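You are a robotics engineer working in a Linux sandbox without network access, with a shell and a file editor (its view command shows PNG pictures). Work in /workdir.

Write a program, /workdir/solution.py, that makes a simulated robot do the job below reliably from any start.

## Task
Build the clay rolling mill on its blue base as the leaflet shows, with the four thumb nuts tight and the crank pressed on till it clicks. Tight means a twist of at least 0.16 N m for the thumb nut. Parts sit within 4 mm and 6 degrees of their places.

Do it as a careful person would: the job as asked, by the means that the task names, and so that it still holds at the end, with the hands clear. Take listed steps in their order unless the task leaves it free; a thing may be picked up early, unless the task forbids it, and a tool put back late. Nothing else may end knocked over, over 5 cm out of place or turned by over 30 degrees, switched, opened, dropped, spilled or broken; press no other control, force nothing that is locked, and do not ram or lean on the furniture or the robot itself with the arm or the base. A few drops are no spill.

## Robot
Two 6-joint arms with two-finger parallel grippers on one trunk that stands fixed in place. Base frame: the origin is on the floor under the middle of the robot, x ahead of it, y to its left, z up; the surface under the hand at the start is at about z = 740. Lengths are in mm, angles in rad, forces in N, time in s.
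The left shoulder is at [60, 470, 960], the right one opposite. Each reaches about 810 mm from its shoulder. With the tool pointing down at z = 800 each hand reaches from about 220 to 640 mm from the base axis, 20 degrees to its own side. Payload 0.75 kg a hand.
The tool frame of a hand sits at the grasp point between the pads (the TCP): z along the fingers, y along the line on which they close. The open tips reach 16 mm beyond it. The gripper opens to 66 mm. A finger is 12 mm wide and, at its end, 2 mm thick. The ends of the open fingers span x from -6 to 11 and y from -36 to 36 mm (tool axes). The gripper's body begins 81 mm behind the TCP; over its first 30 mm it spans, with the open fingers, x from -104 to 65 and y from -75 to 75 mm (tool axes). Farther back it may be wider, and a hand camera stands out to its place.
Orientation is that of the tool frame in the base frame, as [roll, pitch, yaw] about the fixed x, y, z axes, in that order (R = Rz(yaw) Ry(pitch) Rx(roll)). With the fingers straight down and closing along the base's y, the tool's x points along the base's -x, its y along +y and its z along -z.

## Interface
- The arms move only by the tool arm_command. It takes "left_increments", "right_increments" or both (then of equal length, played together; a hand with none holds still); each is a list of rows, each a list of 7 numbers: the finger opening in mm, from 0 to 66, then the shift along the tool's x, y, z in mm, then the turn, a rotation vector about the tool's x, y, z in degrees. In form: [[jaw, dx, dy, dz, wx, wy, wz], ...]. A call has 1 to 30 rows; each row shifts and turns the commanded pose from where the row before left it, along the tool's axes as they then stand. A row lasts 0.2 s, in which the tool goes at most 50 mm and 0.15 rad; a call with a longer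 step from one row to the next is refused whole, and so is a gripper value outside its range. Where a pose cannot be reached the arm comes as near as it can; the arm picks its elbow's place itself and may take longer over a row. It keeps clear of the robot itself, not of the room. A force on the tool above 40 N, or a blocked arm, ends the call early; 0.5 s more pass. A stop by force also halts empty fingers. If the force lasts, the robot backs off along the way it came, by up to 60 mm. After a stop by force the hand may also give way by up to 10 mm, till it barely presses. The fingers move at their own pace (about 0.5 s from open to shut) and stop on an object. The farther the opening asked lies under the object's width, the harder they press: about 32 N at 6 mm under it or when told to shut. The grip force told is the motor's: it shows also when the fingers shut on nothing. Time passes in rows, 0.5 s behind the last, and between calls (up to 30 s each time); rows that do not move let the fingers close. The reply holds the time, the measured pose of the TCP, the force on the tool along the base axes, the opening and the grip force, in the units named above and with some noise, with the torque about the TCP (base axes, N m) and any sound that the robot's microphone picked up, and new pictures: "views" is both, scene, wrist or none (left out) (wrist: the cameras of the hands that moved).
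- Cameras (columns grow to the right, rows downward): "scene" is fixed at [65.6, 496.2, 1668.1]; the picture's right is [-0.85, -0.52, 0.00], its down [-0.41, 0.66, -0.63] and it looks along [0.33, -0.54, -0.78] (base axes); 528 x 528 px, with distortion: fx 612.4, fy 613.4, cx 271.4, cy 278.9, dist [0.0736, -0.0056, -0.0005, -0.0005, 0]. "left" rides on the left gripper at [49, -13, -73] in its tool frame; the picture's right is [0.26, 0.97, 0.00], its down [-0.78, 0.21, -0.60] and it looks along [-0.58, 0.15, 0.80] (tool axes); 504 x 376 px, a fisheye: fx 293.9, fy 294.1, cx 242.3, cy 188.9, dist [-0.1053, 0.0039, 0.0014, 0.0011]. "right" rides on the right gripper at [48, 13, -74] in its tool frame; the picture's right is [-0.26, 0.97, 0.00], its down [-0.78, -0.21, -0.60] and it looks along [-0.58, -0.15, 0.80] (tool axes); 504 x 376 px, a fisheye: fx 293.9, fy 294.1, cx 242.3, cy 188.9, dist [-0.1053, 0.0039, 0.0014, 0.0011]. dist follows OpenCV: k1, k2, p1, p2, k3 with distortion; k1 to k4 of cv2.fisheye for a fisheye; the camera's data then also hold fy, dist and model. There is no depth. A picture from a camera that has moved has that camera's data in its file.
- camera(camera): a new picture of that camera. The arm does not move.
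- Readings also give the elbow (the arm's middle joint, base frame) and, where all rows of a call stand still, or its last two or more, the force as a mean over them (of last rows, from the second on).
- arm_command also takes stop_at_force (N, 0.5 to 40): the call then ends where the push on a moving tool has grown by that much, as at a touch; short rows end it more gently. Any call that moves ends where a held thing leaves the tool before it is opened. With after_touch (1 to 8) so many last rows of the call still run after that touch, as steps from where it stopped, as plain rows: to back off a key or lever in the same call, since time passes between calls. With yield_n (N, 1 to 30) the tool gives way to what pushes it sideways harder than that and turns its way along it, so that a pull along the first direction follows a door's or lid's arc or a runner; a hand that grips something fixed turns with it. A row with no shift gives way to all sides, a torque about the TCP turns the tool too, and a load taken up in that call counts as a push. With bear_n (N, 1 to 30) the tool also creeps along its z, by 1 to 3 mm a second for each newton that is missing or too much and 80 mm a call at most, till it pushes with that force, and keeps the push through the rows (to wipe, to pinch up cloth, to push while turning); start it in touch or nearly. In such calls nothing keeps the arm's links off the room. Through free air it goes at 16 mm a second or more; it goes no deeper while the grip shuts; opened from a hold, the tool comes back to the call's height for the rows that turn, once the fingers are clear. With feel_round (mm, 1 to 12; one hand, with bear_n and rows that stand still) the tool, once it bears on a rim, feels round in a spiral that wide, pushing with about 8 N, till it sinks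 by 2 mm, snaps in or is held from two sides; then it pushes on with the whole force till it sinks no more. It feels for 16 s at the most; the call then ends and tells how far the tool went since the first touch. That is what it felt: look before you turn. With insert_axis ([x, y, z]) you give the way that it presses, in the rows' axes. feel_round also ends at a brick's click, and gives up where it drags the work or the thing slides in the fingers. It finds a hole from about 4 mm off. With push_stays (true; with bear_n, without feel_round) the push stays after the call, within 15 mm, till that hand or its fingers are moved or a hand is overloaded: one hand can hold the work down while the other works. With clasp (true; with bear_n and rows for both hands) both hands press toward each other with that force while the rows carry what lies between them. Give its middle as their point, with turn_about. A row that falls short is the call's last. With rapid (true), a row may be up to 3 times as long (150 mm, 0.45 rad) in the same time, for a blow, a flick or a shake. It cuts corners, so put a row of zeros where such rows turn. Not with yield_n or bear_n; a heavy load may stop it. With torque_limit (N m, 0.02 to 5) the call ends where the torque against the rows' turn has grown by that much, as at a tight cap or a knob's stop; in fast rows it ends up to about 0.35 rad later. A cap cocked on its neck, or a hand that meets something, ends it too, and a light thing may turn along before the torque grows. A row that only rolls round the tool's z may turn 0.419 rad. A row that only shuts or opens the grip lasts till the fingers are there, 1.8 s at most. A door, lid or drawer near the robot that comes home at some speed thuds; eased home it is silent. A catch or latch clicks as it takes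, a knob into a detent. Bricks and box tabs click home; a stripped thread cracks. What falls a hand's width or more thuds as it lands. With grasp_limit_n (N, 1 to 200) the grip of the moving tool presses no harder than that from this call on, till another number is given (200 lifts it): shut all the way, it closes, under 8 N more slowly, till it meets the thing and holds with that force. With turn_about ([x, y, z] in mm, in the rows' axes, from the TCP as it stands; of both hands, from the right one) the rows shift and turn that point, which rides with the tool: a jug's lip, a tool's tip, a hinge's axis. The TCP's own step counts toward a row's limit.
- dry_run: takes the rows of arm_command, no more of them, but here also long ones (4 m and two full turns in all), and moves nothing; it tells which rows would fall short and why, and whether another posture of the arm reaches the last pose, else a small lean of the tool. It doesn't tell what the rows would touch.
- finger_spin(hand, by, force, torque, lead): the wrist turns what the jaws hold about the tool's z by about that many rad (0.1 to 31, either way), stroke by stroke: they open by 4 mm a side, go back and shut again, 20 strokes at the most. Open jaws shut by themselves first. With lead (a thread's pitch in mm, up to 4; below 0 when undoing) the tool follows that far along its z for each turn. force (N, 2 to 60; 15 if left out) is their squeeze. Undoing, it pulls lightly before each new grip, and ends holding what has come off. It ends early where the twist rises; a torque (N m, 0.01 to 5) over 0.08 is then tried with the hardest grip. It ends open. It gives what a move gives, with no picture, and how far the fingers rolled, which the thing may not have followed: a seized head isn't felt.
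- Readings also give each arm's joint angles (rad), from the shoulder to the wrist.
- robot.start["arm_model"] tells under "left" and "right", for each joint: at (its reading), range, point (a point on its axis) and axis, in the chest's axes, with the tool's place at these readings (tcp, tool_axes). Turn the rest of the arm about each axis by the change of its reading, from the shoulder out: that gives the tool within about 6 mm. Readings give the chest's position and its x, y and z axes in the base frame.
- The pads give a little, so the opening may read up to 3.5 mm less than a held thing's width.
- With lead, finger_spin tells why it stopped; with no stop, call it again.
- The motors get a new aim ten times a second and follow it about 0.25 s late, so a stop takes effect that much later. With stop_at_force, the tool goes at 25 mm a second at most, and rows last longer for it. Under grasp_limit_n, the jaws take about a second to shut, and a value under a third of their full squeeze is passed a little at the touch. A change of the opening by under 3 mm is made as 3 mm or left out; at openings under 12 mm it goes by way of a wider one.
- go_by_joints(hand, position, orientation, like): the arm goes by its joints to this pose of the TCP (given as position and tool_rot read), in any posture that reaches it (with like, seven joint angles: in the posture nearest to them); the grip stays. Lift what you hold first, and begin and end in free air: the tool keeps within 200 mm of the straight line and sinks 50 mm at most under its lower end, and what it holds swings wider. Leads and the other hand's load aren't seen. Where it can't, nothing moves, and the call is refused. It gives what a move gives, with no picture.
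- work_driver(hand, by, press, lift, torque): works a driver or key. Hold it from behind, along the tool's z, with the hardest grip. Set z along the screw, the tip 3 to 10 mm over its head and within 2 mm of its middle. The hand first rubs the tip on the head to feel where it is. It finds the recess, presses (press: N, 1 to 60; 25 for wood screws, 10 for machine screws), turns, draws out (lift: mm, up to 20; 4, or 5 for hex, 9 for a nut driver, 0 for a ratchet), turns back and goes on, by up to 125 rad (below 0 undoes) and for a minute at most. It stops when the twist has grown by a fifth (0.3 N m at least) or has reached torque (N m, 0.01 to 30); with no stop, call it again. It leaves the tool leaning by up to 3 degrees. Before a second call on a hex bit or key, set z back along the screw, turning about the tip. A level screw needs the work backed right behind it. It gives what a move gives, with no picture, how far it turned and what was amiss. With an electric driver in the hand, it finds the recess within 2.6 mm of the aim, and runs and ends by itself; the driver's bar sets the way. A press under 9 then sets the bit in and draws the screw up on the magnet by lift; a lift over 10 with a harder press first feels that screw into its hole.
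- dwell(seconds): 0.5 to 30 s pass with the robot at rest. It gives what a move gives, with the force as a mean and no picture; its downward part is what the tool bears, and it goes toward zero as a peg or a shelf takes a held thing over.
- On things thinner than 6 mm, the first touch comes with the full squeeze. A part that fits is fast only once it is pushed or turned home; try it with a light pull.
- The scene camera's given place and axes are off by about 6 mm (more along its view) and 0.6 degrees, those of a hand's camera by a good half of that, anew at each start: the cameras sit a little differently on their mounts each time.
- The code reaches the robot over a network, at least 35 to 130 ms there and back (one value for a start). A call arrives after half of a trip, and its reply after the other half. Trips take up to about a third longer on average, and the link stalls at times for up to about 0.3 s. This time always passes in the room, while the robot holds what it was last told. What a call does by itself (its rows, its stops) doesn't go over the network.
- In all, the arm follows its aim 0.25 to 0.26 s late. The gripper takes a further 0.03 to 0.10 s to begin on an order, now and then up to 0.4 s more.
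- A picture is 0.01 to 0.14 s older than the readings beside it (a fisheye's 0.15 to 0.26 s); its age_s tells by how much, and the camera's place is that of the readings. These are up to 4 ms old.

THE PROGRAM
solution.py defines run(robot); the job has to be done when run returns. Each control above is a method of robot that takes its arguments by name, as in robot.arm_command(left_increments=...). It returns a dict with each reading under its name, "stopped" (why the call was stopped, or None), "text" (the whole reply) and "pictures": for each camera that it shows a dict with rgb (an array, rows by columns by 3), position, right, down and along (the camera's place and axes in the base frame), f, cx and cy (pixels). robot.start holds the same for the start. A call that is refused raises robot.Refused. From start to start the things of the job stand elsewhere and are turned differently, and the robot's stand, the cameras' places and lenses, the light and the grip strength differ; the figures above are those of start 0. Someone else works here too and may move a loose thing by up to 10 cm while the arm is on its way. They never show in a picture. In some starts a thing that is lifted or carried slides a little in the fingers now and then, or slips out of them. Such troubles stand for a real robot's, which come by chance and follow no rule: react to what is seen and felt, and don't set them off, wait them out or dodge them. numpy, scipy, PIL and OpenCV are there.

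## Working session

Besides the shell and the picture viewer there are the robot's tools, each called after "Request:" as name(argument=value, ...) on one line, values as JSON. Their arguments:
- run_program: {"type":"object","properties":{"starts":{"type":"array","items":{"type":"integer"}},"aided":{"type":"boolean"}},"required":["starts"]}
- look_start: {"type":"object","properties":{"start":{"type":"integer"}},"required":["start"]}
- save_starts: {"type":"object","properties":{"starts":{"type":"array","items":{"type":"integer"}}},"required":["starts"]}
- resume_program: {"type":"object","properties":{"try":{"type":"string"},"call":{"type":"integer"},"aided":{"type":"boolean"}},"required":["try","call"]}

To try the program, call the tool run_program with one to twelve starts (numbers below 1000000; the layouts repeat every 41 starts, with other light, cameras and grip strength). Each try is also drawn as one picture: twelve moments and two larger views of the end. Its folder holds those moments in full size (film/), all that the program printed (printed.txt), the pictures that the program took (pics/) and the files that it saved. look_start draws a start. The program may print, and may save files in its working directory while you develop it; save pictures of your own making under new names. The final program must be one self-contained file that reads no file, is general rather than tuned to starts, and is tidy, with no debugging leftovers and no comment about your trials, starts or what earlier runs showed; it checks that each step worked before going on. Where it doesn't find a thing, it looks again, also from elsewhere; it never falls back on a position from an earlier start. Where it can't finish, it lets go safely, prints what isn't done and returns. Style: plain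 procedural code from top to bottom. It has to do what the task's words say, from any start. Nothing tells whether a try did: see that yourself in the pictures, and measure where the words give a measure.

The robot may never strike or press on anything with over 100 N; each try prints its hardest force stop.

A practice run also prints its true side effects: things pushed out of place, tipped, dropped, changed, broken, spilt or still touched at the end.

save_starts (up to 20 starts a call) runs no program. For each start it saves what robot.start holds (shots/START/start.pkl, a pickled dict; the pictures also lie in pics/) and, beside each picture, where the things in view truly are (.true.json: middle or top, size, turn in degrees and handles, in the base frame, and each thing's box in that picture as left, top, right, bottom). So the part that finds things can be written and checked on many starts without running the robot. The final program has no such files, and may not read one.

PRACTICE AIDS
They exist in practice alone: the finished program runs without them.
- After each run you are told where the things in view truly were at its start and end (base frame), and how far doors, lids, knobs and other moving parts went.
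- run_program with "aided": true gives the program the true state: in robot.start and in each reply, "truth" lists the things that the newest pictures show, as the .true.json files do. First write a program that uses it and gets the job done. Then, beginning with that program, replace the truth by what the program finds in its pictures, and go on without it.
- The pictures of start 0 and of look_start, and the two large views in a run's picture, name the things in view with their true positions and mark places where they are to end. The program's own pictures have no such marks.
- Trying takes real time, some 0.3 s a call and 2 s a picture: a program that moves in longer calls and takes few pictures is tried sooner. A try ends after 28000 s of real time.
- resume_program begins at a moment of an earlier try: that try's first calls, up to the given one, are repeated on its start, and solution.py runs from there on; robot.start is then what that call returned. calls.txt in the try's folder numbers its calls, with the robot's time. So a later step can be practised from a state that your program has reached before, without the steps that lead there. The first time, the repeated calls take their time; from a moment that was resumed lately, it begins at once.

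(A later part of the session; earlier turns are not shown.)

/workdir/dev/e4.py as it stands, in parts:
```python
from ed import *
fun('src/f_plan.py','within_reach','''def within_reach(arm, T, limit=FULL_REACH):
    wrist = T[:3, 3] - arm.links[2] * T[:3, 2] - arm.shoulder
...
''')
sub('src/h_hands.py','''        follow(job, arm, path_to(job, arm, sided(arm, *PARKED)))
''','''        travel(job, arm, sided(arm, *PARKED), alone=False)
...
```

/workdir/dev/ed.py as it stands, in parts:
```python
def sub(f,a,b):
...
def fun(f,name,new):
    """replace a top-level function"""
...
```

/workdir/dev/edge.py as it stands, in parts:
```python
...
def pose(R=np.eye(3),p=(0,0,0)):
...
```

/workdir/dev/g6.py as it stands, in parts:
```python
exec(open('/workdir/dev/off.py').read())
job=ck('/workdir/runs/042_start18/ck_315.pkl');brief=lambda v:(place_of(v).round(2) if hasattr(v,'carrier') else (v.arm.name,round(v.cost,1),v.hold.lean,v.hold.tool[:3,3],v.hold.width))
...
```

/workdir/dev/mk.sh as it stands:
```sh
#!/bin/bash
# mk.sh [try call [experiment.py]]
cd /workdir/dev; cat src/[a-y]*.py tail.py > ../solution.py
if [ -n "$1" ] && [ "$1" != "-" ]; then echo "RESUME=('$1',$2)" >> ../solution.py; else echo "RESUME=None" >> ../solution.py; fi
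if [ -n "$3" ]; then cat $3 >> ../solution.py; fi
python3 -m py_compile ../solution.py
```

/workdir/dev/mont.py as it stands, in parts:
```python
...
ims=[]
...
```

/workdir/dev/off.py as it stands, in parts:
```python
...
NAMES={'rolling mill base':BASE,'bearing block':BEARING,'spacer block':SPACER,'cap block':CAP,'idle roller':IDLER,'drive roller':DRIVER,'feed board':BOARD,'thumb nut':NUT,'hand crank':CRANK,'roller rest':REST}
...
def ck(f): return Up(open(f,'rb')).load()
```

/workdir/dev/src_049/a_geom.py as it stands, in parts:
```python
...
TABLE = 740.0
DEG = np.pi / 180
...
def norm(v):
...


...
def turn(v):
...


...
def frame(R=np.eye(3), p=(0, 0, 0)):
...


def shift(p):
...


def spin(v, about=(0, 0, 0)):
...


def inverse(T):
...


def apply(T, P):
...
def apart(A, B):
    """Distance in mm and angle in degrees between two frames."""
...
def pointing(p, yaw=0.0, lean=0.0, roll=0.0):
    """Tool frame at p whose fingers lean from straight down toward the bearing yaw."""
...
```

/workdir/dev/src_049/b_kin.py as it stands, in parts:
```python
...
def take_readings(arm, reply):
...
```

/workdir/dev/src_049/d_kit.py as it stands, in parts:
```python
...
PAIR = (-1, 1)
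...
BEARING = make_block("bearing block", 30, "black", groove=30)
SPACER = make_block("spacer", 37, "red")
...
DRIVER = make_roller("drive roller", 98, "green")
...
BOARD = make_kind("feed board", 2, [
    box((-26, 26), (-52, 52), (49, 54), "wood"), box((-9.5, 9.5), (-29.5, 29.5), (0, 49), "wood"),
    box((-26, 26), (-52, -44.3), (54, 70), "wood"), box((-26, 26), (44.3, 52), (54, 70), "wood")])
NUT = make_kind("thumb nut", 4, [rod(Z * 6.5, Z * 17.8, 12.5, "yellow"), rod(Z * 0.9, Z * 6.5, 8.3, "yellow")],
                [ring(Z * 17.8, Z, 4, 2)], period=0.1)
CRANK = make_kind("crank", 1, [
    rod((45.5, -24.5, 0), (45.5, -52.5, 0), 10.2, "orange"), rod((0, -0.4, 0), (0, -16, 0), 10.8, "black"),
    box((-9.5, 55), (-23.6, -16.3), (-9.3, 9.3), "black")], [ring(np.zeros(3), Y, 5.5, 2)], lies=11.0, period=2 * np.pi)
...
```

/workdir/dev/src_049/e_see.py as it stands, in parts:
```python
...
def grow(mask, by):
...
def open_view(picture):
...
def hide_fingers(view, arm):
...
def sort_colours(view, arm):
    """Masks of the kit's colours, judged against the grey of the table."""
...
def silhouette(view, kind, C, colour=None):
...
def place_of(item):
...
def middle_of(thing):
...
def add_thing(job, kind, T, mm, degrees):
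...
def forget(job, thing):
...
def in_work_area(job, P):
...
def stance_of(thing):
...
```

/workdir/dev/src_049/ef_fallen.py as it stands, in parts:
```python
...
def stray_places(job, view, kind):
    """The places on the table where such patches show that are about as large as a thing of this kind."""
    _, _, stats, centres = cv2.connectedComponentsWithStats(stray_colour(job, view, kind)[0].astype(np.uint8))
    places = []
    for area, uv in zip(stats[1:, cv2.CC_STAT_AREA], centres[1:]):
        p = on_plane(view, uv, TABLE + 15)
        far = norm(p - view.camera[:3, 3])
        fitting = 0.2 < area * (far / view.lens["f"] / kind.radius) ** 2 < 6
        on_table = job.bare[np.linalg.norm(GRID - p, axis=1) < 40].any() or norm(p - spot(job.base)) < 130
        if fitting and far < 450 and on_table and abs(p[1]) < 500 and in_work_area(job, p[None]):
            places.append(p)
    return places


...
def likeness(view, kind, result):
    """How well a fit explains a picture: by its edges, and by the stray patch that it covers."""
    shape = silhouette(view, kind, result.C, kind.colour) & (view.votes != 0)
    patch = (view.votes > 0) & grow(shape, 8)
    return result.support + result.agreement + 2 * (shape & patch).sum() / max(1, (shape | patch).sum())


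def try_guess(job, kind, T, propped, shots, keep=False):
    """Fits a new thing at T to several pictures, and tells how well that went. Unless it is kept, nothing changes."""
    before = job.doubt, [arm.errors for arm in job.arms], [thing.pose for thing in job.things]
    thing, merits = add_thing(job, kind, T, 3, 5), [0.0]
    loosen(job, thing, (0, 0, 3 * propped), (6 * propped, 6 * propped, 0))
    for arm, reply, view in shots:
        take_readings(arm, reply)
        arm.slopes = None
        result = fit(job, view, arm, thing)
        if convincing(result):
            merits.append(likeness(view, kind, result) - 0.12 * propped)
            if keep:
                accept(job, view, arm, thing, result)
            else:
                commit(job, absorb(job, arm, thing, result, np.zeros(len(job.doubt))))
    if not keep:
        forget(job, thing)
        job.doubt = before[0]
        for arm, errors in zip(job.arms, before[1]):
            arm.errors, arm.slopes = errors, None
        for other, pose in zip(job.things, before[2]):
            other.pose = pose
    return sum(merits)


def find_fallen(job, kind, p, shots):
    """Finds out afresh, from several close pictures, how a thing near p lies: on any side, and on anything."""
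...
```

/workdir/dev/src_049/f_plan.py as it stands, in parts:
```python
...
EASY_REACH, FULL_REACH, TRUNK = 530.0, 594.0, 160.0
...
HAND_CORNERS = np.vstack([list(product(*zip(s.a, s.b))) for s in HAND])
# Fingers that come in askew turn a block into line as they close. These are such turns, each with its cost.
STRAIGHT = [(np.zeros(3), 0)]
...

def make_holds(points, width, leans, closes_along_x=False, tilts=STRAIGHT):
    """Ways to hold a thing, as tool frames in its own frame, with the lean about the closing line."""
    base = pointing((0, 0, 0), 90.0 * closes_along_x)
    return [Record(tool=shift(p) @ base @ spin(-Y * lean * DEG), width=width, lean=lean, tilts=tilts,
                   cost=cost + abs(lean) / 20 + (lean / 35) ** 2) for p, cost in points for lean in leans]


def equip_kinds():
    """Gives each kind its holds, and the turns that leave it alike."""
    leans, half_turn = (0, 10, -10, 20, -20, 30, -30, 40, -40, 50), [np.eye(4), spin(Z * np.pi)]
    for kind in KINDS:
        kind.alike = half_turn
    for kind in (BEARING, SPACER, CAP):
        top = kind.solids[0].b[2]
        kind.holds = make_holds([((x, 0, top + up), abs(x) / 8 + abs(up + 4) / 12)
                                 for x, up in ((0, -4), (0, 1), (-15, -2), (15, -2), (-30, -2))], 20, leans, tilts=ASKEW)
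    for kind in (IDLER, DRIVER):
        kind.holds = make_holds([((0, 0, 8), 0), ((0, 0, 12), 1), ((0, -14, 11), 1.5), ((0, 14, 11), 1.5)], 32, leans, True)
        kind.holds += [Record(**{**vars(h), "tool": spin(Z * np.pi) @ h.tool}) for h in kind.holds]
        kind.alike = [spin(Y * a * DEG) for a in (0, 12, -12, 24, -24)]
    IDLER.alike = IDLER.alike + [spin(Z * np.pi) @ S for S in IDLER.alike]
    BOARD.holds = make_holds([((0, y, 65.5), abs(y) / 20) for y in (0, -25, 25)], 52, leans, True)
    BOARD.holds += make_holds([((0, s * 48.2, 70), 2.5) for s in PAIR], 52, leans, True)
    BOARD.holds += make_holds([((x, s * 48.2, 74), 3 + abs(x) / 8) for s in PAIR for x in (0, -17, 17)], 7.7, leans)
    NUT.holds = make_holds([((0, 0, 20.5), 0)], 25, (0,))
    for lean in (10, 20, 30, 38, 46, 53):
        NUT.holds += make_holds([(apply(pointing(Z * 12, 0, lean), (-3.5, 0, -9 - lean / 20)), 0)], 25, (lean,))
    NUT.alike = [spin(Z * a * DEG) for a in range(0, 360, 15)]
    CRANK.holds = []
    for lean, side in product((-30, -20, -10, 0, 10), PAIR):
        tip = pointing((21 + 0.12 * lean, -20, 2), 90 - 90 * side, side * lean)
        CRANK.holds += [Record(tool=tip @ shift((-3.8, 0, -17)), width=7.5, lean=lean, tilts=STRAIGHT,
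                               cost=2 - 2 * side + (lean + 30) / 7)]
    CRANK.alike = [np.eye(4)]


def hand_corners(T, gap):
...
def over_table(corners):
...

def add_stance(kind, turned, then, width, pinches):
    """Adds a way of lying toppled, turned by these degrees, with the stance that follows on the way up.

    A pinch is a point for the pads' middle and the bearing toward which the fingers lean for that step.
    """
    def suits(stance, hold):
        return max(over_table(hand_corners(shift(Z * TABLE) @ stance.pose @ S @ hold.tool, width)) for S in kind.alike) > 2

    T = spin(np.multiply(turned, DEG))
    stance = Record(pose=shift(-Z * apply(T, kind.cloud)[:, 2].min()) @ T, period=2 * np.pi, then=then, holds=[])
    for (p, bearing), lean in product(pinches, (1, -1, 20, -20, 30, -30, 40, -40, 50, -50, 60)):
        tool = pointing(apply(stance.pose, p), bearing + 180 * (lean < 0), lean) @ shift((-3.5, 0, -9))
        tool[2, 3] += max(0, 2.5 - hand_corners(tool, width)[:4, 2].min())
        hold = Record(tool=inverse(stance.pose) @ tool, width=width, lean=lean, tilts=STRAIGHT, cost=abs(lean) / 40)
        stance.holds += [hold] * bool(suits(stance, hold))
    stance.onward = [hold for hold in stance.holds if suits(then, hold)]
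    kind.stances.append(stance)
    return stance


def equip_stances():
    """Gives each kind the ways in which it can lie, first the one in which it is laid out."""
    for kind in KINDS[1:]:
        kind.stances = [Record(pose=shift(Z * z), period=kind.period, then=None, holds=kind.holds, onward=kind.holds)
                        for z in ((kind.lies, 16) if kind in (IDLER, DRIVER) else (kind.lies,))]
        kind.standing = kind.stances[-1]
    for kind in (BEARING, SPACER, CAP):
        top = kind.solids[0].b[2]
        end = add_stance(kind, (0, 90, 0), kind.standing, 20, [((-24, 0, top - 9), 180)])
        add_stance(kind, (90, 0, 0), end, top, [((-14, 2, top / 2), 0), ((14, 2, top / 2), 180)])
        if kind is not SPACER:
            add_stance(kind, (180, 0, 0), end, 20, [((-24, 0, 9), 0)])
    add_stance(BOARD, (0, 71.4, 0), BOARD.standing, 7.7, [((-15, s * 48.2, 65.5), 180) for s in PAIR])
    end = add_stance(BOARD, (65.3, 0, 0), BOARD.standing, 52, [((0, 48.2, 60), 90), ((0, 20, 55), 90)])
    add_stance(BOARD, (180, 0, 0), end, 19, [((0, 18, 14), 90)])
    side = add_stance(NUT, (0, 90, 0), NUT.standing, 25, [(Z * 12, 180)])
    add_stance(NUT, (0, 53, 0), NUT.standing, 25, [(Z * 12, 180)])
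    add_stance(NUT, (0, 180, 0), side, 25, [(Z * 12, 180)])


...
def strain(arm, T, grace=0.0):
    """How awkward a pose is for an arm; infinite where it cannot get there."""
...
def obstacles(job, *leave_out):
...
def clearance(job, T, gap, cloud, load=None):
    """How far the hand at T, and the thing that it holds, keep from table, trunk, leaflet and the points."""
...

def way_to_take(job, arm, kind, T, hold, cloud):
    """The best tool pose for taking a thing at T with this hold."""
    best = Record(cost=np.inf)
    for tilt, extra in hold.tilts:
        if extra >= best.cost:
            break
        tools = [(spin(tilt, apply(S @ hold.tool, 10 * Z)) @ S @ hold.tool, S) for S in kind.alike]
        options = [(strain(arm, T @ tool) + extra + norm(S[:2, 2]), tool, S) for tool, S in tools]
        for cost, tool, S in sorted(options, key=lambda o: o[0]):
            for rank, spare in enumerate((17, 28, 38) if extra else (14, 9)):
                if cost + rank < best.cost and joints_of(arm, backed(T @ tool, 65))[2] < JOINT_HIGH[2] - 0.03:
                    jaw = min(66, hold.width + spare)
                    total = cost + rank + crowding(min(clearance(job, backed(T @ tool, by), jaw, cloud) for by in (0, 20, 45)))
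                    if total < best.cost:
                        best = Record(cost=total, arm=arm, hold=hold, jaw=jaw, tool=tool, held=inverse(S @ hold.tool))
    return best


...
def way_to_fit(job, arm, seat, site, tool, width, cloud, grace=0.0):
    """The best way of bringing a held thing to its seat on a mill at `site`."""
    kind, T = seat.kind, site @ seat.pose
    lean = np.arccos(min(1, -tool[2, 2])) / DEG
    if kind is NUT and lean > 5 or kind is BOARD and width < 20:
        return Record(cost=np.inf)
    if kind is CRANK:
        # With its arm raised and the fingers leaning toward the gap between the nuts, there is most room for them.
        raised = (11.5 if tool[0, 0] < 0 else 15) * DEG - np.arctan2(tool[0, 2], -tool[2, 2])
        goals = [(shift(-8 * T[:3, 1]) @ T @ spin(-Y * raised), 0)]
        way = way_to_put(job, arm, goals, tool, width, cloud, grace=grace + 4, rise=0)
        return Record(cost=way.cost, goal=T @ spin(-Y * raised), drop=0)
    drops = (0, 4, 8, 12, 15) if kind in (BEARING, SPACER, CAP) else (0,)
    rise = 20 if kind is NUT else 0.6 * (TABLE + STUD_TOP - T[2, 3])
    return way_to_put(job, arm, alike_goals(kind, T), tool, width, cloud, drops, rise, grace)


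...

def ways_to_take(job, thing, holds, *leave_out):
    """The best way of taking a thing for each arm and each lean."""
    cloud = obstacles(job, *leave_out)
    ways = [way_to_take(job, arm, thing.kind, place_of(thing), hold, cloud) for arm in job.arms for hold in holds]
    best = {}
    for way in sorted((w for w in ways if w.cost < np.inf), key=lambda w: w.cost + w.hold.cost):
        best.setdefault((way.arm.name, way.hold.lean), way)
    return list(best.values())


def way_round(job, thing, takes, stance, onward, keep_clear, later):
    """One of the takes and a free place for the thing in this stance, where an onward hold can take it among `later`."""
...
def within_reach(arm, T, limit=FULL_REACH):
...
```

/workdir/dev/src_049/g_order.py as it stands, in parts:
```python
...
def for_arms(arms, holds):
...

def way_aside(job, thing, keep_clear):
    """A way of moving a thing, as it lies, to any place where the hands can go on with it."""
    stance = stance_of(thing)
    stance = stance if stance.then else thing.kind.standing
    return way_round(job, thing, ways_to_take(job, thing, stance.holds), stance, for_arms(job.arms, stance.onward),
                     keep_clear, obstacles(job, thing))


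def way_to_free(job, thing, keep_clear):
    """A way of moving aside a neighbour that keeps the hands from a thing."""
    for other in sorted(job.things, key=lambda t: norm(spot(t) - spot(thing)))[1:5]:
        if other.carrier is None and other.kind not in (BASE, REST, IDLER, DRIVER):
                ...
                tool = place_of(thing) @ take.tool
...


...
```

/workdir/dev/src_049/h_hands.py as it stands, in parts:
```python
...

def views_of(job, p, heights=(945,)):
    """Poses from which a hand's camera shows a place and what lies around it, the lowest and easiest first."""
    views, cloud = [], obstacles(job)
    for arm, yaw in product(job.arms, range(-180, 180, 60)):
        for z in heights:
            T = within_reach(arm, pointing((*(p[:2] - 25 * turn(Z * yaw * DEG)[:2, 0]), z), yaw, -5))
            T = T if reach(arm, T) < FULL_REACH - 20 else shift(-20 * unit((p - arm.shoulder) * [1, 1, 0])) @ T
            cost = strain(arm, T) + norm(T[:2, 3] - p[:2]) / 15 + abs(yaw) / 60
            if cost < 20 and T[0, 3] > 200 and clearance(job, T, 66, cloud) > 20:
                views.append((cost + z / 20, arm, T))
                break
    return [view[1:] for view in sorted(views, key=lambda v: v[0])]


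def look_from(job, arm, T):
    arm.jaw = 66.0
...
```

View /workdir/pics/m.png

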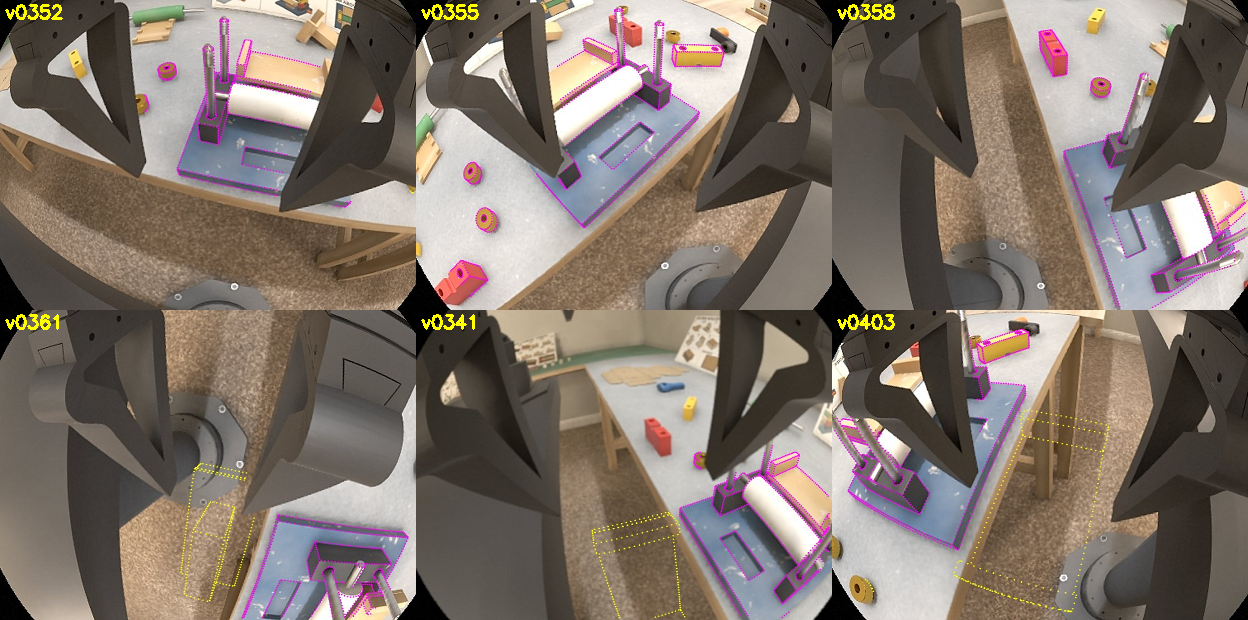

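```bash
cd /workdir && cat > dev/s4.py <<'EOF'
exec(open('/workdir/dev/off.py').read())
LOG=[]
_lk=likeness
def likeness(view,kind,result):
    shape = silhouette(view, kind, result.C, kind.colour) & (view.votes != 0)
    patch = (view.votes > 0) & grow(shape, 8)
    LOG.append((round(result.support,1),round(result.agreement,1),round((shape & patch).sum() / max(1, (shape | patch).sum()),2)))
    return _lk(view,kind,result)
_tg=try_guess
def try_guess(job,kind,T,propped,shots,keep=False):
    if keep: LOG.clear()
    return _tg(job,kind,T,propped,shots,keep)
for f in sys.argv[1:]:
  try:
    job,kind,p,sh=ck(f);shots=[];tr=[]
    for name,reply,lens,camera,col,free in sh:
        arm=job.arms[name=='right'];take_readings(arm,reply)
        t_=reply.get('truth',[]);tr+=t_['things'] if isinstance(t_,dict) else t_
        v=open_view(lens);v.known,v.fits=np.zeros_like(v.free),[];hide_fingers(v,arm);sort_colours(v,arm);v.camera=camera;shots.append((arm,reply,v))
    n=job.count;find_fallen(job,kind,p,shots);t=job.things[-1];ok=t.number>=n
    q=middle_of(t) if ok else p
    others=[middle_of(o) for o in job.things[:len(job.things)-ok] if o.kind is kind]
    ds=[norm(np.array(x['centre'])[:2]-q[:2]) for x in tr if NAMES.get(x['name']) is kind and all(norm(o[:2]-x['centre'][:2])>12 for o in others)]
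    d=min(ds,default=999)
    tag='TP' if ok and d<18 else 'FP' if ok else 'FN' if d<60 else 'TN'
    print(tag,f[5:-4],kind.name[:5],q.round(),'edge',job.edge,round(d),*(([(float(a),float(b),float(c)) for a,b,c in LOG]) if ok else ()),flush=True)
  except Exception as e: print('ERR',f,repr(e)[:60])
EOF
export OMP_NUM_THREADS=1; ls runs/*/f*.pkl > /tmp/fl; (awk 'NR%2' /tmp/fl | xargs python3 dev/s4.py > /tmp/s4a.txt 2>&1 &); awk 'NR%2==0' /tmp/fl | timeout 570 xargs python3 dev/s4.py > /tmp/s4b.txt 2>&1; cat /tmp/s4[ab].txt | cut -c1-3 | sort | uniq -c
```

```text
      3 ERR
      8 FN 
     16 FP 
     26 TN 
    101 TP 
```

```bash
cd /workdir && sleep 20; cat /tmp/s4[ab].txt | grep -E "^(FP|FN)" | sort | cut -c1-150; echo; cat /tmp/s4[ab].txt | grep -E "^TP" | python3 -c "
import sys,re
rows=[]
for l in sys.stdin:
    v=[eval(x) for x in re.findall(r'\([^)]*\)',l)]
    io=sorted([c for a,b,c in v])[::-1]
    rows.append((io[1] if len(io)>1 else 0,l[:140].strip()))
for r in sorted(rows)[:12]: print(r[1])
"
```

```text
FN 041_start15/f0980 thumb [711. -79. 749.] edge 305.0 6
FN 041_start15/f1017 thumb [705. -82. 752.] edge 305.0 5
FN 041_start15/f1034 thumb [708. -80. 749.] edge 305.0 4
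FN 041_start15/f1166 thumb [401.  52. 755.] edge 305.0 56
FN 041_start15/f1175 thumb [ 380. -105.  755.] edge 305.0 29
FN 041_start15/f1191 thumb [708. -80. 749.] edge 305.0 4
FN 041_start15/f1207 thumb [707. -80. 749.] edge 305.0 3
FN 049_start26/f0309 feed  [660. -62. 755.] edge 295.0 15
FP 046_start32/f0665 thumb [ 494. -336.  749.] edge 255.0 999 (1.0, 1.0, 0.0) (0.9, 1.0, 0.0) (1.0, 1.0, 0.0)
FP 049_start26/f0336 feed  [253.  43. 782.] edge 295.0 412 (0.6, 0.5, 0.78) (0.7, 0.7, 0.76)
FP 049_start26/f0358 feed  [252.  79. 777.] edge 295.0 423 (0.7, 0.7, 0.8) (0.8, 0.7, 0.75) (0.6, 0.6, 0.49)
FP 049_start26/f0372 feed  [245.  60. 775.] edge 295.0 424 (0.6, 0.5, 0.76) (0.6, 0.6, 0.72)
FP 049_start26/f0386 feed  [258.  86. 775.] edge 295.0 419 (0.6, 0.6, 0.77) (0.7, 0.7, 0.75) (0.6, 0.6, 0.58)
FP 049_start26/f0398 feed  [245.  78. 775.] edge 295.0 429 (0.6, 0.6, 0.8) (0.6, 0.6, 0.81) (0.7, 0.6, 0.53)
FP 049_start26/f0418 feed  [259.  83. 774.] edge 295.0 417 (0.6, 0.6, 0.77) (0.6, 0.6, 0.76) (0.6, 0.6, 0.53)
FP 049_start26/f0446 feed  [257.  87. 778.] edge 295.0 421 (0.6, 0.6, 0.77) (0.6, 0.6, 0.75) (0.6, 0.5, 0.5)
FP 049_start26/f0460 feed  [235.  66. 782.] edge 295.0 435 (0.8, 0.7, 0.72) (0.6, 0.6, 0.65)
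FP 049_start26/f0487 feed  [259.  86. 774.] edge 295.0 418 (0.7, 0.7, 0.77) (0.7, 0.6, 0.77) (0.6, 0.6, 0.54)
FP 049_start26/f0501 feed  [233.  65. 789.] edge 295.0 437 (0.7, 0.7, 0.71) (0.6, 0.6, 0.7)
FP 049_start26/f0532 feed  [259.  87. 774.] edge 295.0 418 (0.6, 0.6, 0.77) (0.7, 0.6, 0.76) (0.6, 0.6, 0.55)
FP 049_start26/f0546 feed  [230.  67. 791.] edge 295.0 441 (0.7, 0.7, 0.71) (0.6, 0.6, 0.7)
FP 049_start26/f0564 feed  [259.  84. 774.] edge 295.0 418 (0.7, 0.6, 0.77) (0.7, 0.7, 0.76) (0.6, 0.5, 0.56)
FP 049_start26/f0578 feed  [246.  61. 775.] edge 295.0 423 (0.6, 0.5, 0.76) (0.6, 0.6, 0.7)
FP 049_start26/f0592 feed  [258.  83. 775.] edge 295.0 418 (0.6, 0.6, 0.77) (0.7, 0.7, 0.76)

TP 041_start15/f1143 thumb [ 389. -122.  869.] edge 305.0 1 (1.0, 0.7, 0.67) (0.9, 0.7, 0.0) (0.9, 0.7, 0.72)
TP 043_start18/f0134 beari [278. 179. 756.] edge 245.0 5 (0.9, 0.9, 0.63) (0.8, 0.9, 0.69) (1.0, 0.9, 0.76)
TP 041_start15/f1114 thumb [ 391. -120.  870.] edge 305.0 0 (1.0, 0.7, 0.69) (0.9, 0.6, 1.0) (1.0, 0.7, 0.7)
TP 041_start15/f1086 thumb [ 402. -114.  865.] edge 305.0 3 (0.6, 0.5, 0.73) (0.8, 0.7, 0.69) (0.8, 0.7, 0.71)
TP 042_start24/f1062 thumb [367. 107. 866.] edge 255.0 3 (0.8, 0.9, 0.83) (0.9, 0.9, 0.73)
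TP 041_start15/f1011 thumb [705. -82. 752.] edge 305.0 5 (0.9, 0.6, 0.86) (0.9, 0.6, 0.74)
TP 041_start15/f1053 thumb [ 396. -112.  864.] edge 305.0 1 (0.9, 0.9, 0.82) (0.9, 0.9, 0.75)
TP 043_start18/f0079 beari [309. 174. 755.] edge 245.0 4 (1.0, 0.9, 0.75) (1.0, 1.0, 0.74) (1.0, 0.9, 0.75)
TP 039_start14/f0622 beari [517. 387. 755.] edge 255.0 7 (1.0, 1.0, 0.68) (1.0, 0.9, 0.76) (1.0, 0.9, 0.77)
TP 039_start14/f0322 beari [376. 420. 751.] edge 255.0 6 (1.0, 0.9, 0.75) (0.9, 0.9, 0.82) (1.0, 0.8, 0.88)
TP 039_start6/f0600 thumb [313. 347. 749.] edge 245.0 7 (0.7, 0.5, 0.82) (0.6, 0.4, 0.8) (0.6, 0.5, 0.86)
TP 039_start6/f0196 thumb [294. 269. 753.] edge 245.0 4 (0.8, 0.7, 0.83) (1.0, 0.9, 0.89) (1.0, 1.0, 0.71)
```

```bash
cd /workdir/dev && cat ed.py && python3 - <<'EOF'
from ed import *
fun('src/h_hands.py','views_of','''def views_of(job, p, heights=(945,)):
    """Poses from which a hand's camera shows a place and what lies around it, the nearest and easiest first."""
    views, cloud = [], obstacles(job)
    for arm, yaw in product(job.arms, range(-180, 180, 60)):
        options = []
        for far, lean in product(np.subtract(heights, p[2]), (-5, 15, 35, 50)):
            wish = pointing(p, yaw, lean) @ shift((25 + far / 12, 0, -far))
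            T = within_reach(arm, wish, FULL_REACH - 22)
            options.append((strain(arm, T) + apart(wish, T)[0] / 8 + abs(yaw) / 60 + far / 20 + lean / 8, arm, T))
        for cost, arm, T in sorted(options, key=lambda o: o[0]):
            if cost < 35 and T[0, 3] > 200 and clearance(job, T, 66, cloud) > 20:
                views.append((cost, arm, T))
                break
    return [view[1:] for view in sorted(views, key=lambda v: v[0])]
''')
sub('src/ef_fallen.py','''    return result.support + result.agreement + 2 * (shape & patch).sum() / max(1, (shape | patch).sum())''',
'''    overlap = (shape & patch).sum() / max(1, (shape | patch).sum())
    return (result.support + result.agreement + 2 * overlap) * (overlap > 0.2)''')
sub('src/ef_fallen.py','''    if not keep:
        forget(job, thing)''','''    over_the_table = middle_of(thing)[0] > job.edge - 5
    if not keep:
        forget(job, thing)''')
sub('src/ef_fallen.py','    return sum(merits)','    return sum(merits) * over_the_table')
sub('src/ef_fallen.py','and abs(p[1]) < 500 and in_work_area(job, p[None])','and abs(p[1]) < 500 and p[0] > job.edge and in_work_area(job, p[None])')
EOF
cat > /tmp/v1.py <<'EOF'
exec(open('/workdir/dev/off.py').read())
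job=ck('/workdir/runs/049_start26/ck_294.pkl')
for p,hs in (([660,-62,755],np.arange(880,980,25)),([707,-80,749],np.arange(800,980,25)),([450,250,755],np.arange(850,980,25)),([450,250,755],(945,)),([380,70,850],(945,)),([630,-145,740],(945,)),([310,20,750],np.arange(800,980,25))):
    t=time.time();v=views_of(job,np.array(p,float),hs)
    print(p,round(time.time()-t,2),[(a.name[0],T[:3,3].round().tolist(),round(np.arccos(-T[2,2])/DEG),round(np.arctan2(-T[1,0],-T[0,0])/DEG)) for a,T in v[:4]])
print(job.leaflet,job.edge)
EOF
python3 /tmp/v1.py
```

```text
def sub(f,a,b):
    f='/workdir/dev/'+f
    s=open(f).read(); assert a in s,(f,a); open(f,'w').write(s.replace(a,b,1))
def fun(f,name,new):
    """replace a top-level function"""
    import re
    f='/workdir/dev/'+f;s=open(f).read()
    m=re.search(r'^def '+name+r'\(.*?(?=^\S|\Z)',s,re.S|re.M) 
    a=s.index('def '+name+'(');m=re.search(r'\n\n\n(?=\S)|\n*\Z',s[a:]);b=a+m.start()
    new=new.strip('\n')
    s=s[:a]+new+s[b:] if new else s[:a]+s[a+m.end():]
    open(f,'w').write(s)
[660, -62, 755] 0.03 [('r', [610.0, -149.0, 837.0], 35, 60), ('r', [559.0, -62.0, 837.0], 35, 0), ('l', [601.0, 41.0, 808.0], 50, -60), ('l', [509.0, 8.0, 837.0], 35, 0)]
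[707, -80, 749] 0.11 [('r', [588.0, -80.0, 803.0], 50, 0), ('r', [658.0, -166.0, 788.0], 50, 60), ('l', [617.0, 77.0, 846.0], 50, -60), ('l', [518.0, 15.0, 851.0], 35, 0)]
[450, 250, 755] 0.04 [('l', [425.0, 250.0, 853.0], 5, 0), ('l', [438.0, 271.0, 853.0], 5, -60), ('l', [438.0, 229.0, 853.0], 5, 60), ('l', [462.0, 271.0, 853.0], 5, -120)]
[450, 250, 755] 0.01 [('l', [426.0, 250.0, 948.0], 5, 0), ('l', [438.0, 271.0, 948.0], 5, -60), ('l', [438.0, 229.0, 948.0], 5, 60), ('l', [462.0, 271.0, 948.0], 5, -120)]
[380, 70, 850] 0.01 [('l', [355.0, 70.0, 948.0], 5, 0), ('l', [368.0, 91.0, 948.0], 5, -60), ('l', [368.0, 49.0, 948.0], 5, 60), ('l', [392.0, 91.0, 948.0], 5, -120)]
[630, -145, 740] 0.01 [('r', [536.0, -145.0, 927.0], 15, 0), ('r', [583.0, -226.0, 927.0], 15, 60), ('l', [538.0, 14.0, 840.0], 50, -60), ('r', [518.0, -182.0, 948.0], 5, -60)]
[310, 20, 750] 0.13 [('l', [285.0, 20.0, 802.0], 5, 0), ('r', [285.0, 20.0, 802.0], 5, 0), ('l', [322.0, 41.0, 853.0], 5, -120), ('l', [298.0, 41.0, 878.0], 5, -60)]
(np.float64(715.0), np.float64(47.65183566007201)) 295.0
```

```bash
cd /workdir/dev && python3 - <<'EOF'
from ed import *
fun('src/h_hands.py','views_of','''def views_of(job, p, heights=(945,)):
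    """Poses from which a hand's camera shows a place from different sides, the nearest and easiest first."""
    views, cloud = [], obstacles(job)
    for yaw in range(-180, 180, 60):
        options = []
        for arm, far, lean in product(job.arms, np.subtract(heights, p[2]), (-5, 15, 35, 50)):
            wish = pointing(p, yaw, lean) @ shift((25 + far / 12, 0, -far))
            T = within_reach(arm, wish, FULL_REACH - 22)
            options.append((strain(arm, T) + apart(wish, T)[0] / 8 + abs(yaw) / 60 + far / 20 + lean / 8, arm, T))
        for cost, arm, T in sorted(options, key=lambda o: o[0]):
            if cost < 35 and T[0, 3] > 200 and clearance(job, T, 66, cloud) > 20:
                views.append((cost, arm, T))
                break
    return [view[1:] for view in sorted(views, key=lambda v: v[0])]
''')
EOF
python3 /tmp/v1.py | cut -c1-200; ./mk.sh 049_start26 294
```

```text
[660, -62, 755] 0.03 [('r', [610.0, -149.0, 837.0], 35, 60), ('r', [559.0, -62.0, 837.0], 35, 0), ('l', [601.0, 41.0, 808.0], 50, -60), ('r', [534.0, -175.0, 883.0], 5, 120)]
[707, -80, 749] 0.09 [('r', [588.0, -80.0, 803.0], 50, 0), ('r', [658.0, -166.0, 788.0], 50, 60), ('l', [617.0, 77.0, 846.0], 50, -60), ('r', [560.0, -195.0, 802.0], 5, 120)]
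[450, 250, 755] 0.03 [('l', [425.0, 250.0, 853.0], 5, 0), ('l', [438.0, 271.0, 853.0], 5, -60), ('l', [438.0, 229.0, 853.0], 5, 60), ('l', [462.0, 271.0, 853.0], 5, -120)]
[450, 250, 755] 0.01 [('l', [426.0, 250.0, 948.0], 5, 0), ('l', [438.0, 271.0, 948.0], 5, -60), ('l', [438.0, 229.0, 948.0], 5, 60), ('l', [462.0, 271.0, 948.0], 5, -120)]
[380, 70, 850] 0.01 [('l', [355.0, 70.0, 948.0], 5, 0), ('l', [368.0, 91.0, 948.0], 5, -60), ('l', [368.0, 49.0, 948.0], 5, 60), ('l', [392.0, 91.0, 948.0], 5, -120)]
[630, -145, 740] 0.01 [('r', [536.0, -145.0, 927.0], 15, 0), ('r', [583.0, -226.0, 927.0], 15, 60), ('l', [538.0, 14.0, 840.0], 50, -60), ('r', [541.0, -222.0, 948.0], 5, 120)]
[310, 20, 750] 0.12 [('l', [285.0, 20.0, 802.0], 5, 0), ('l', [322.0, 41.0, 853.0], 5, -120), ('l', [298.0, 41.0, 878.0], 5, -60), ('l', [298.0, -1.0, 878.0], 5, 60)]
(np.float64(715.0), np.float64(47.65183566007201)) 295.0
```

Request:
resume_program(try="049_start26", call=294, aided=true)

```text
start 26: the program ran to its end; ended at 954 s after 185 calls; force stops 0; side effects: none; picture: runs/050_start26/film.png
truly, at the start (base frame, mm): bearing block middle [437.0, 279.0, 755.0], turned -67.0 degrees; bearing block middle [390.0, -61.0, 755.0], turned 101.0 degrees; spacer block middle [361.0, 90.0, 758.0], turned 43.0 degrees; spacer block middle [518.0, -143.0, 758.0], turned 79.0 degrees; cap block middle [461.0, 386.0, 755.0], turned 143.0 degrees; cap block middle [381.0, -169.0, 755.0], turned -39.0 degrees; idle roller middle [566.0, 270.0, 762.0], turned -164.0 degrees; drive roller middle [636.0, 279.0, 762.0], turned -165.0 degrees; feed board middle [635.0, -138.0, 775.0], turned -20.0 degrees; feed board middle [598.0, -346.0, 775.0], turned 119.0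 degrees; thumb nut middle [383.0, 195.0, 749.0], turned 82.0 degrees; thumb nut middle [452.0, 185.0, 749.0], turned 41.0 degrees; thumb nut middle [369.0, 19.0, 749.0], turned -8.0 degrees; thumb nut middle [608.0, -219.0, 749.0], turned -141.0 degrees; hand crank middle [383.0, -273.0, 751.0], turned -15.0 degrees; rolling mill base middle [520.0, 50.0, 803.0], turned -90.0 degrees
truly, at the end (base frame, mm): bearing block middle [383.0, 91.0, 771.0], turned -89.0 degrees; bearing block middle [386.0, -42.0, 771.0], turned -89.0 degrees; spacer block middle [342.0, 282.0, 758.0], turned 1.0 degrees; spacer block middle [518.0, -143.0, 758.0], turned 79.0 degrees; cap block middle [461.0, 386.0, 755.0], turned 143.0 degrees; cap block middle [381.0, -169.0, 755.0], turned -39.0 degrees; idle roller middle [385.0, 24.0, 785.0], turned -179.0 degrees; drive roller middle [636.0, 279.0, 762.0], turned -165.0 degrees; feed board middle [655.0, -48.0, 760.0], turned -18.0 degrees; feed board middle [429.0, 25.0, 782.0], turned -89.0 degrees; thumb nut middle [383.0, 195.0, 749.0], turned 82.0 degrees; thumb nut middle [452.0, 185.0, 749.0], turned 41.0 degrees; thumb nut middle [449.0, -193.0, 749.0], turned -40.0 degrees; thumb nut middle [608.0, -219.0, 749.0], turned -141.0 degrees; hand crank middle [383.0, -273.0, 751.0], turned -15.0 degrees; square window wall middle [395.0, -552.0, 778.0], turned 0.0 degrees
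Stopped, as no hand gets hold of the feed board. Not fitted: feed board, spacer, spacer, drive roller, cap, cap, thumb nut, thumb nut, thumb nut, thumb nut, crank
```

```bash
cd /workdir && grep -E "FALLEN|TROUBLE|take |examine" runs/050_start26/out.txt | head -8 | cut -c1-190; ls runs/050_start26/*.pkl | grep -v '/s' | head -8 | tr '\n' ' '; python3 dev/mont.py 0.55 3 0 $(ls runs/050_start26/v*.jpg | sed -n '1,6p')
```

```text
[ 297]   examine  [640.6 -50.3 755. ]
[ 308]     FALLEN feed board [641. -50. 755.] feed board#249@[639. -86. 749.]up[-0.9 -0.   0.3]v0.0 [(11.3, 3, 0), (11.3, 3, 0), (11.3, 3, 0), (11.0, 3, 1)]
[ 308]   TROUBLE no hand gets hold of the feed board
[ 308]   examine  [650.  -54.8 760.4]
[ 321]     FALLEN feed board [650. -55. 760.] feed board#274@[639. -86. 749.]up[-0.9 -0.   0.3]v0.0 [(11.4, 3, 0), (11.4, 3, 0), (11.3, 3, 0), (11.0, 3, 1)]
[ 321]   TROUBLE no hand gets hold of the feed board
[ 321]   examine  [650.2 -55.  760.3]
[ 334]     FALLEN feed board [650. -55. 760.] feed board#299@[639. -86. 749.]up[-0.9 -0.   0.3]v0.0 [(11.4, 3, 0), (11.4, 3, 0), (11.4, 3, 0), (11.0, 3, 1)]
runs/050_start26/ck_294.pkl runs/050_start26/ck_308.pkl runs/050_start26/ck_321.pkl runs/050_start26/ck_334.pkl runs/050_start26/ck_347.pkl runs/050_start26/ck_360.pkl runs/050_start26/ck_373.pkl runs/050_start26/ck_386.pkl 
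```

View /workdir/pics/m.png

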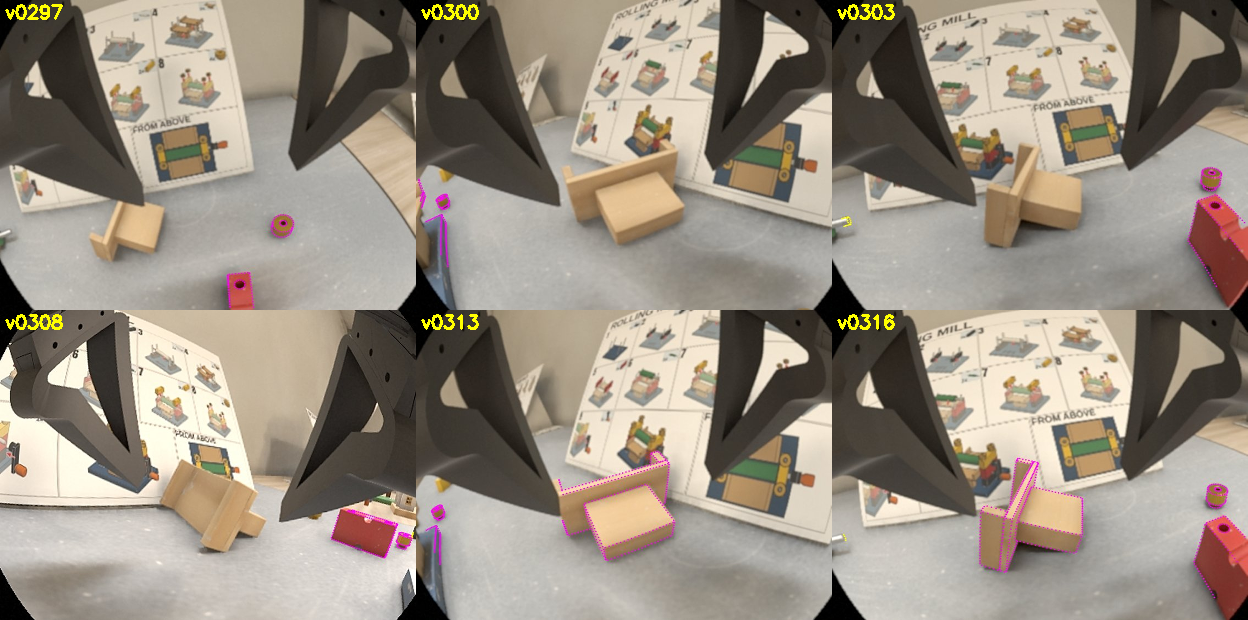

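```bash
cd /workdir/dev && cat > c1.py <<'EOF'
exec(open('/workdir/dev/off.py').read())
job=ck('/workdir/runs/049_start26/ck_294.pkl')
for t in list(job.things):
    if t.carrier is None and t is not job.base: forget(job,t)
print('leaflet',job.leaflet)
P=[(600,0),(650,0),(650,-150),(690,-200),(720,-380),(560,-520)]
for kind in (BEARING,SPACER,BOARD,NUT,CRANK,DRIVER):
    for k,st in enumerate(kind.stances):
        out=[]
        for p in P:
            n=0
            for yaw in range(0,360,30):
                T=frame(turn(Z*yaw*DEG),(*p,TABLE))@st.pose
                T=shift(np.r_[(np.array(p)-apply(T,kind.middle)[:2]),0])@T
                t=add_thing(job,kind,T,1,1)
                n+=bool(ways_to_take(job,t,st.holds));forget(job,t)
            out.append(n)
        print(kind.name,k,st.pose[2,:3].round(1),len(st.holds),out,flush=True)
EOF
export OMP_NUM_THREADS=1; time python3 c1.py
```

```text
leaflet (np.float64(715.0), np.float64(47.65183566007201))
bearing block 0 [0. 0. 1.] 50 [12, 4, 12, 12, 12, 12]
bearing block 1 [-1.  0.  0.] 11 [4, 0, 3, 3, 4, 12]
bearing block 2 [0. 1. 0.] 18 [8, 0, 6, 6, 6, 12]
bearing block 3 [ 0.  0. -1.] 9 [8, 2, 6, 6, 8, 12]
spacer 0 [0. 0. 1.] 50 [12, 8, 12, 12, 12, 12]
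spacer 1 [-1.  0.  0.] 11 [4, 2, 3, 3, 4, 12]
spacer 2 [0. 1. 0.] 18 [8, 0, 6, 6, 6, 12]
feed board 0 [0. 0. 1.] 110 [12, 8, 12, 12, 12, 12]
feed board 1 [-0.9  0.   0.3] 22 [7, 4, 5, 4, 5, 12]
feed board 2 [0.  0.9 0.4] 22 [4, 4, 3, 3, 4, 12]
feed board 3 [ 0.  0. -1.] 11 [8, 8, 6, 6, 8, 12]
thumb nut 0 [0. 0. 1.] 7 [12, 0, 12, 12, 12, 12]
thumb nut 1 [-1.  0.  0.] 9 [3, 0, 3, 3, 3, 12]
thumb nut 2 [-0.8  0.   0.6] 9 [4, 0, 3, 3, 4, 12]
thumb nut 3 [-0.  0. -1.] 9 [12, 0, 12, 12, 12, 12]
crank 0 [0. 0. 1.] 10 [0, 0, 3, 2, 3, 12]
drive roller 0 [0. 0. 1.] 80 [12, 1, 12, 10, 12, 12]
drive roller 1 [0. 0. 1.] 80 [12, 0, 12, 10, 12, 12]
real	1m40.568s
user	1m40.359s
sys	0m0.060s
```

```bash
cd /workdir/dev && python3 - <<'EOF'
from ed import *
f='src/f_plan.py'
s=open(f).read()
a=s.index("# Fingers that come in askew");b=s.index("def make_holds")
s=s[:a]+'''# Fingers that come in askew turn a part into line as they close. These are such tilts and turns, each with its cost.
STRAIGHT = [(0, 0, 0)]
ROUGH = sorted((abs(a) / 5 + abs(b) / 4, a * DEG, b * DEG) for a, b in product((0, 12, -12, 24, -24), (0, 22, -22, 42, -42)))
ASKEW = [tilt for tilt in ROUGH if abs(tilt[2]) < 30 * DEG]


'''+s[b:]
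open(f,'w').write(s)
fun(f,'add_stance','''def add_stance(kind, turned, then, pinches):
    """Adds a way of lying toppled, turned by these degrees, with the stance that follows on the way up.

    A pinch is a point for the pads' middle, the bearing toward which the fingers lean for that step, and the width there.
    """
    def suits(stance, hold):
        lying = shift(Z * TABLE) @ stance.pose
        return max(over_table(hand_corners(lying @ S @ hold.tool, hold.width)) for S in kind.alike) > 2

    T = spin(np.multiply(turned, DEG))
    stance = Record(pose=shift(-Z * apply(T, kind.cloud)[:, 2].min()) @ T, period=2 * np.pi, then=then, holds=[])
    for (p, bearing, width), lean in product(pinches, (1, -1, 20, -20, 30, -30, 40, -40, 50, -50, 60, -60)):
        p = apply(stance.pose, p)
        tool = pointing(p, bearing + 180 * (lean < 0), lean) @ shift((-3.5, 0, -9))
        face = max(np.vstack([T[:3, :3].T, -T[:3, :3].T]), key=lambda n: n @ tool[:3, 1])
        tool = spin(np.cross(tool[:3, 1], face), p) @ tool
        tool[2, 3] += max(0, 2.5 - hand_corners(tool, width)[:4, 2].min())
        hold = Record(tool=inverse(stance.pose) @ tool, width=width, lean=lean, tilts=STRAIGHT, cost=abs(lean) / 40)
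        stance.holds += [hold] * bool(suits(stance, hold))
    stance.onward = [hold for hold in stance.holds if hold.width == pinches[0][2] and suits(then, hold)]
    kind.stances.append(stance)
    return stance
''')
s=open(f).read()
a=s.index("        end = add_stance(kind, (0, 90, 0)");b=s.index("equip_kinds()\nequip_stances")
s=s[:a]+'''        end = add_stance(kind, (0, 90, 0), kind.standing, [((-24, 0, top - 9), 180, 20), ((-24, 0, top / 2), 90, top)])
        add_stance(kind, (90, 0, 0), end, [((-14, 2, top / 2), 0, top), ((14, 2, top / 2), 180, top)])
        if kind is not SPACER:
            add_stance(kind, (180, 0, 0), end, [((-24, 0, 9), 0, 20)])
    add_stance(BOARD, (0, 71.4, 0), BOARD.standing,
               [*(((-15, s * 48.2, 65.5), 180, 7.7) for s in PAIR), *(((-16, s * 47, 59.5), 90, 21) for s in PAIR)])
    end = add_stance(BOARD, (65.3, 0, 0), BOARD.standing,
                     [((0, 48.2, 60), 90, 52), ((0, 20, 55), 90, 52), ((0, 47, 59.5), 0, 21)])
    add_stance(BOARD, (180, 0, 0), end, [((0, 18, 14), 90, 19)])
    side = add_stance(NUT, (0, 90, 0), NUT.standing, [(Z * 12, 180, 25), (Z * 9, 90, 17)])
    add_stance(NUT, (0, 53, 0), NUT.standing, [(Z * 12, 180, 25)])
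    add_stance(NUT, (0, 180, 0), side, [(Z * 12, 180, 25)])


'''+s[b:]
open(f,'w').write(s)
sub(f,'''def way_to_take(job, arm, kind, T, hold, cloud):
    """The best tool pose for taking a thing at T with this hold."""
    best = Record(cost=np.inf)
    for tilt, extra in hold.tilts:
        if extra >= best.cost:
            break
''','''def way_to_take(job, arm, kind, T, hold, cloud, rough=False):
    """The best tool pose for taking a thing at T with this hold."""
    best = Record(cost=np.inf)
    for extra, sideways, round_about in ROUGH if rough else hold.tilts:
        if extra >= best.cost:
            break
        tilt = sideways * np.cross(hold.tool[:3, 1], T[2, :3]) + round_about * T[2, :3]
''')
sub(f,'''def ways_to_take(job, thing, holds, *leave_out):''','''def ways_to_take(job, thing, holds, *leave_out, rough=False):''')
sub(f,'''place_of(thing), hold, cloud) for arm in job.arms for hold in holds]''','''place_of(thing), hold, cloud, rough) for arm in job.arms for hold in holds]''')
f='src/g_order.py'
fun(f,'way_aside','''def way_aside(job, thing, keep_clear, rough=False):
    """A way of moving a thing, as it lies, to any place where the hands can go on with it."""
    stance = stance_of(thing)
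    stance = stance if stance.then else thing.kind.standing
    takes = ways_to_take(job, thing, stance.holds, rough=rough)
    return way_round(job, thing, takes, stance, for_arms(job.arms, stance.onward), keep_clear, obstacles(job, thing))
''')
sub(f,'''    """A way of moving aside a neighbour that keeps the hands from a thing."""''','''    """A way of moving aside a neighbour that keeps the hands from a thing; else the thing itself, taken askew."""''')
sub(f,'''                    return way
    return Record(cost=np.inf)''','''                    return way
    return way_aside(job, thing, keep_clear, rough=True)''')
EOF
sed -i 's/n+=bool(ways_to_take(job,t,st.holds))/n+=bool(ways_to_take(job,t,st.holds) or ways_to_take(job,t,st.holds,rough=True))/; s/(560,-520)//' c1.py
export OMP_NUM_THREADS=1; time python3 c1.py
```

```text
leaflet (np.float64(715.0), np.float64(47.65183566007201))
bearing block 0 [0. 0. 1.] 50 [12, 4, 12, 12, 12]
bearing block 1 [-1.  0.  0.] 24 [12, 8, 12, 11, 12]
bearing block 2 [0. 1. 0.] 18 [12, 0, 10, 10, 12]
bearing block 3 [ 0.  0. -1.] 9 [12, 4, 12, 12, 12]
spacer 0 [0. 0. 1.] 50 [12, 8, 12, 12, 12]
spacer 1 [-1.  0.  0.] 24 [12, 8, 12, 11, 12]
spacer 2 [0. 1. 0.] 18 [10, 0, 10, 10, 12]
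feed board 0 [0. 0. 1.] 110 [12, 12, 12, 12, 12]
feed board 1 [-0.9  0.   0.3] 44 [12, 11, 12, 12, 12]
feed board 2 [0.  0.9 0.4] 36 [12, 11, 12, 12, 12]
feed board 3 [ 0.  0. -1.] 11 [12, 12, 12, 12, 12]
thumb nut 0 [0. 0. 1.] 7 [12, 0, 12, 12, 12]
thumb nut 1 [-1.  0.  0.] 21 [12, 0, 12, 12, 12]
thumb nut 2 [-0.8  0.   0.6] 10 [9, 0, 7, 7, 7]
thumb nut 3 [-0.  0. -1.] 9 [12, 0, 12, 12, 12]
crank 0 [0. 0. 1.] 10 [1, 0, 9, 8, 10]
drive roller 0 [0. 0. 1.] 80 [12, 1, 12, 12, 12]
drive roller 1 [0. 0. 1.] 80 [12, 0, 12, 12, 12]
real	6m15.403s
user	6m14.740s
sys	0m0.063s
```

```bash
cd /workdir/dev && ./mk.sh 049_start26 294
```

```text
(no output)
```

Request:
resume_program(try="049_start26", call=294, aided=true)

```text
start 26: the program ran to its end; ended at 1568 s after 754 calls; force stops 2, the hardest at 40 N; side effects: none; picture: runs/051_start26/film.png
truly, at the start (base frame, mm): bearing block middle [437.0, 279.0, 755.0], turned -67.0 degrees; bearing block middle [390.0, -61.0, 755.0], turned 101.0 degrees; spacer block middle [361.0, 90.0, 758.0], turned 43.0 degrees; spacer block middle [518.0, -143.0, 758.0], turned 79.0 degrees; cap block middle [461.0, 386.0, 755.0], turned 143.0 degrees; cap block middle [381.0, -169.0, 755.0], turned -39.0 degrees; idle roller middle [566.0, 270.0, 762.0], turned -164.0 degrees; drive roller middle [636.0, 279.0, 762.0], turned -165.0 degrees; feed board middle [635.0, -138.0, 775.0], turned -20.0 degrees; feed board middle [598.0, -346.0, 775.0], turned 119.0 degrees; thumb nut middle [383.0, 195.0, 749.0], turned 82.0 degrees; thumb nut middle [452.0, 185.0, 749.0], turned 41.0 degrees; thumb nut middle [369.0, 19.0, 749.0], turned -8.0 degrees; thumb nut middle [608.0, -219.0, 749.0],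 turned -141.0 degrees; hand crank middle [383.0, -273.0, 751.0], turned -15.0 degrees; rolling mill base middle [520.0, 50.0, 803.0], turned -90.0 degrees
truly, at the end (base frame, mm): bearing block middle [384.0, 92.0, 771.0], turned -89.0 degrees; bearing block middle [387.0, -41.0, 771.0], turned -89.0 degrees; spacer block middle [384.0, 92.0, 804.0], turned 91.0 degrees; spacer block middle [387.0, -42.0, 804.0], turned 91.0 degrees; cap block middle [384.0, 92.0, 838.0], turned 91.0 degrees; cap block middle [387.0, -42.0, 838.0], turned -89.0 degrees; idle roller middle [386.0, 24.0, 785.0], turned -179.0 degrees; drive roller middle [386.0, 17.0, 822.0], turned -179.0 degrees; feed board middle [340.0, 24.0, 782.0], turned -89.0 degrees; feed board middle [430.0, 26.0, 782.0], turned -89.0 degrees; thumb nut middle [411.0, 92.0, 862.0], turned 61.0 degrees; thumb nut middle [357.0, 91.0, 862.0], turned 22.0 degrees; thumb nut middle [413.0, -40.0, 862.0], turned -40.0 degrees; thumb nut middle [359.0, -41.0, 862.0], turned -126.0 degrees; hand crank middle [385.0, -82.0, 800.0], turned -179.0 degrees; square window wall middle [395.0, -552.0, 778.0], turned 0.0 degrees
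```

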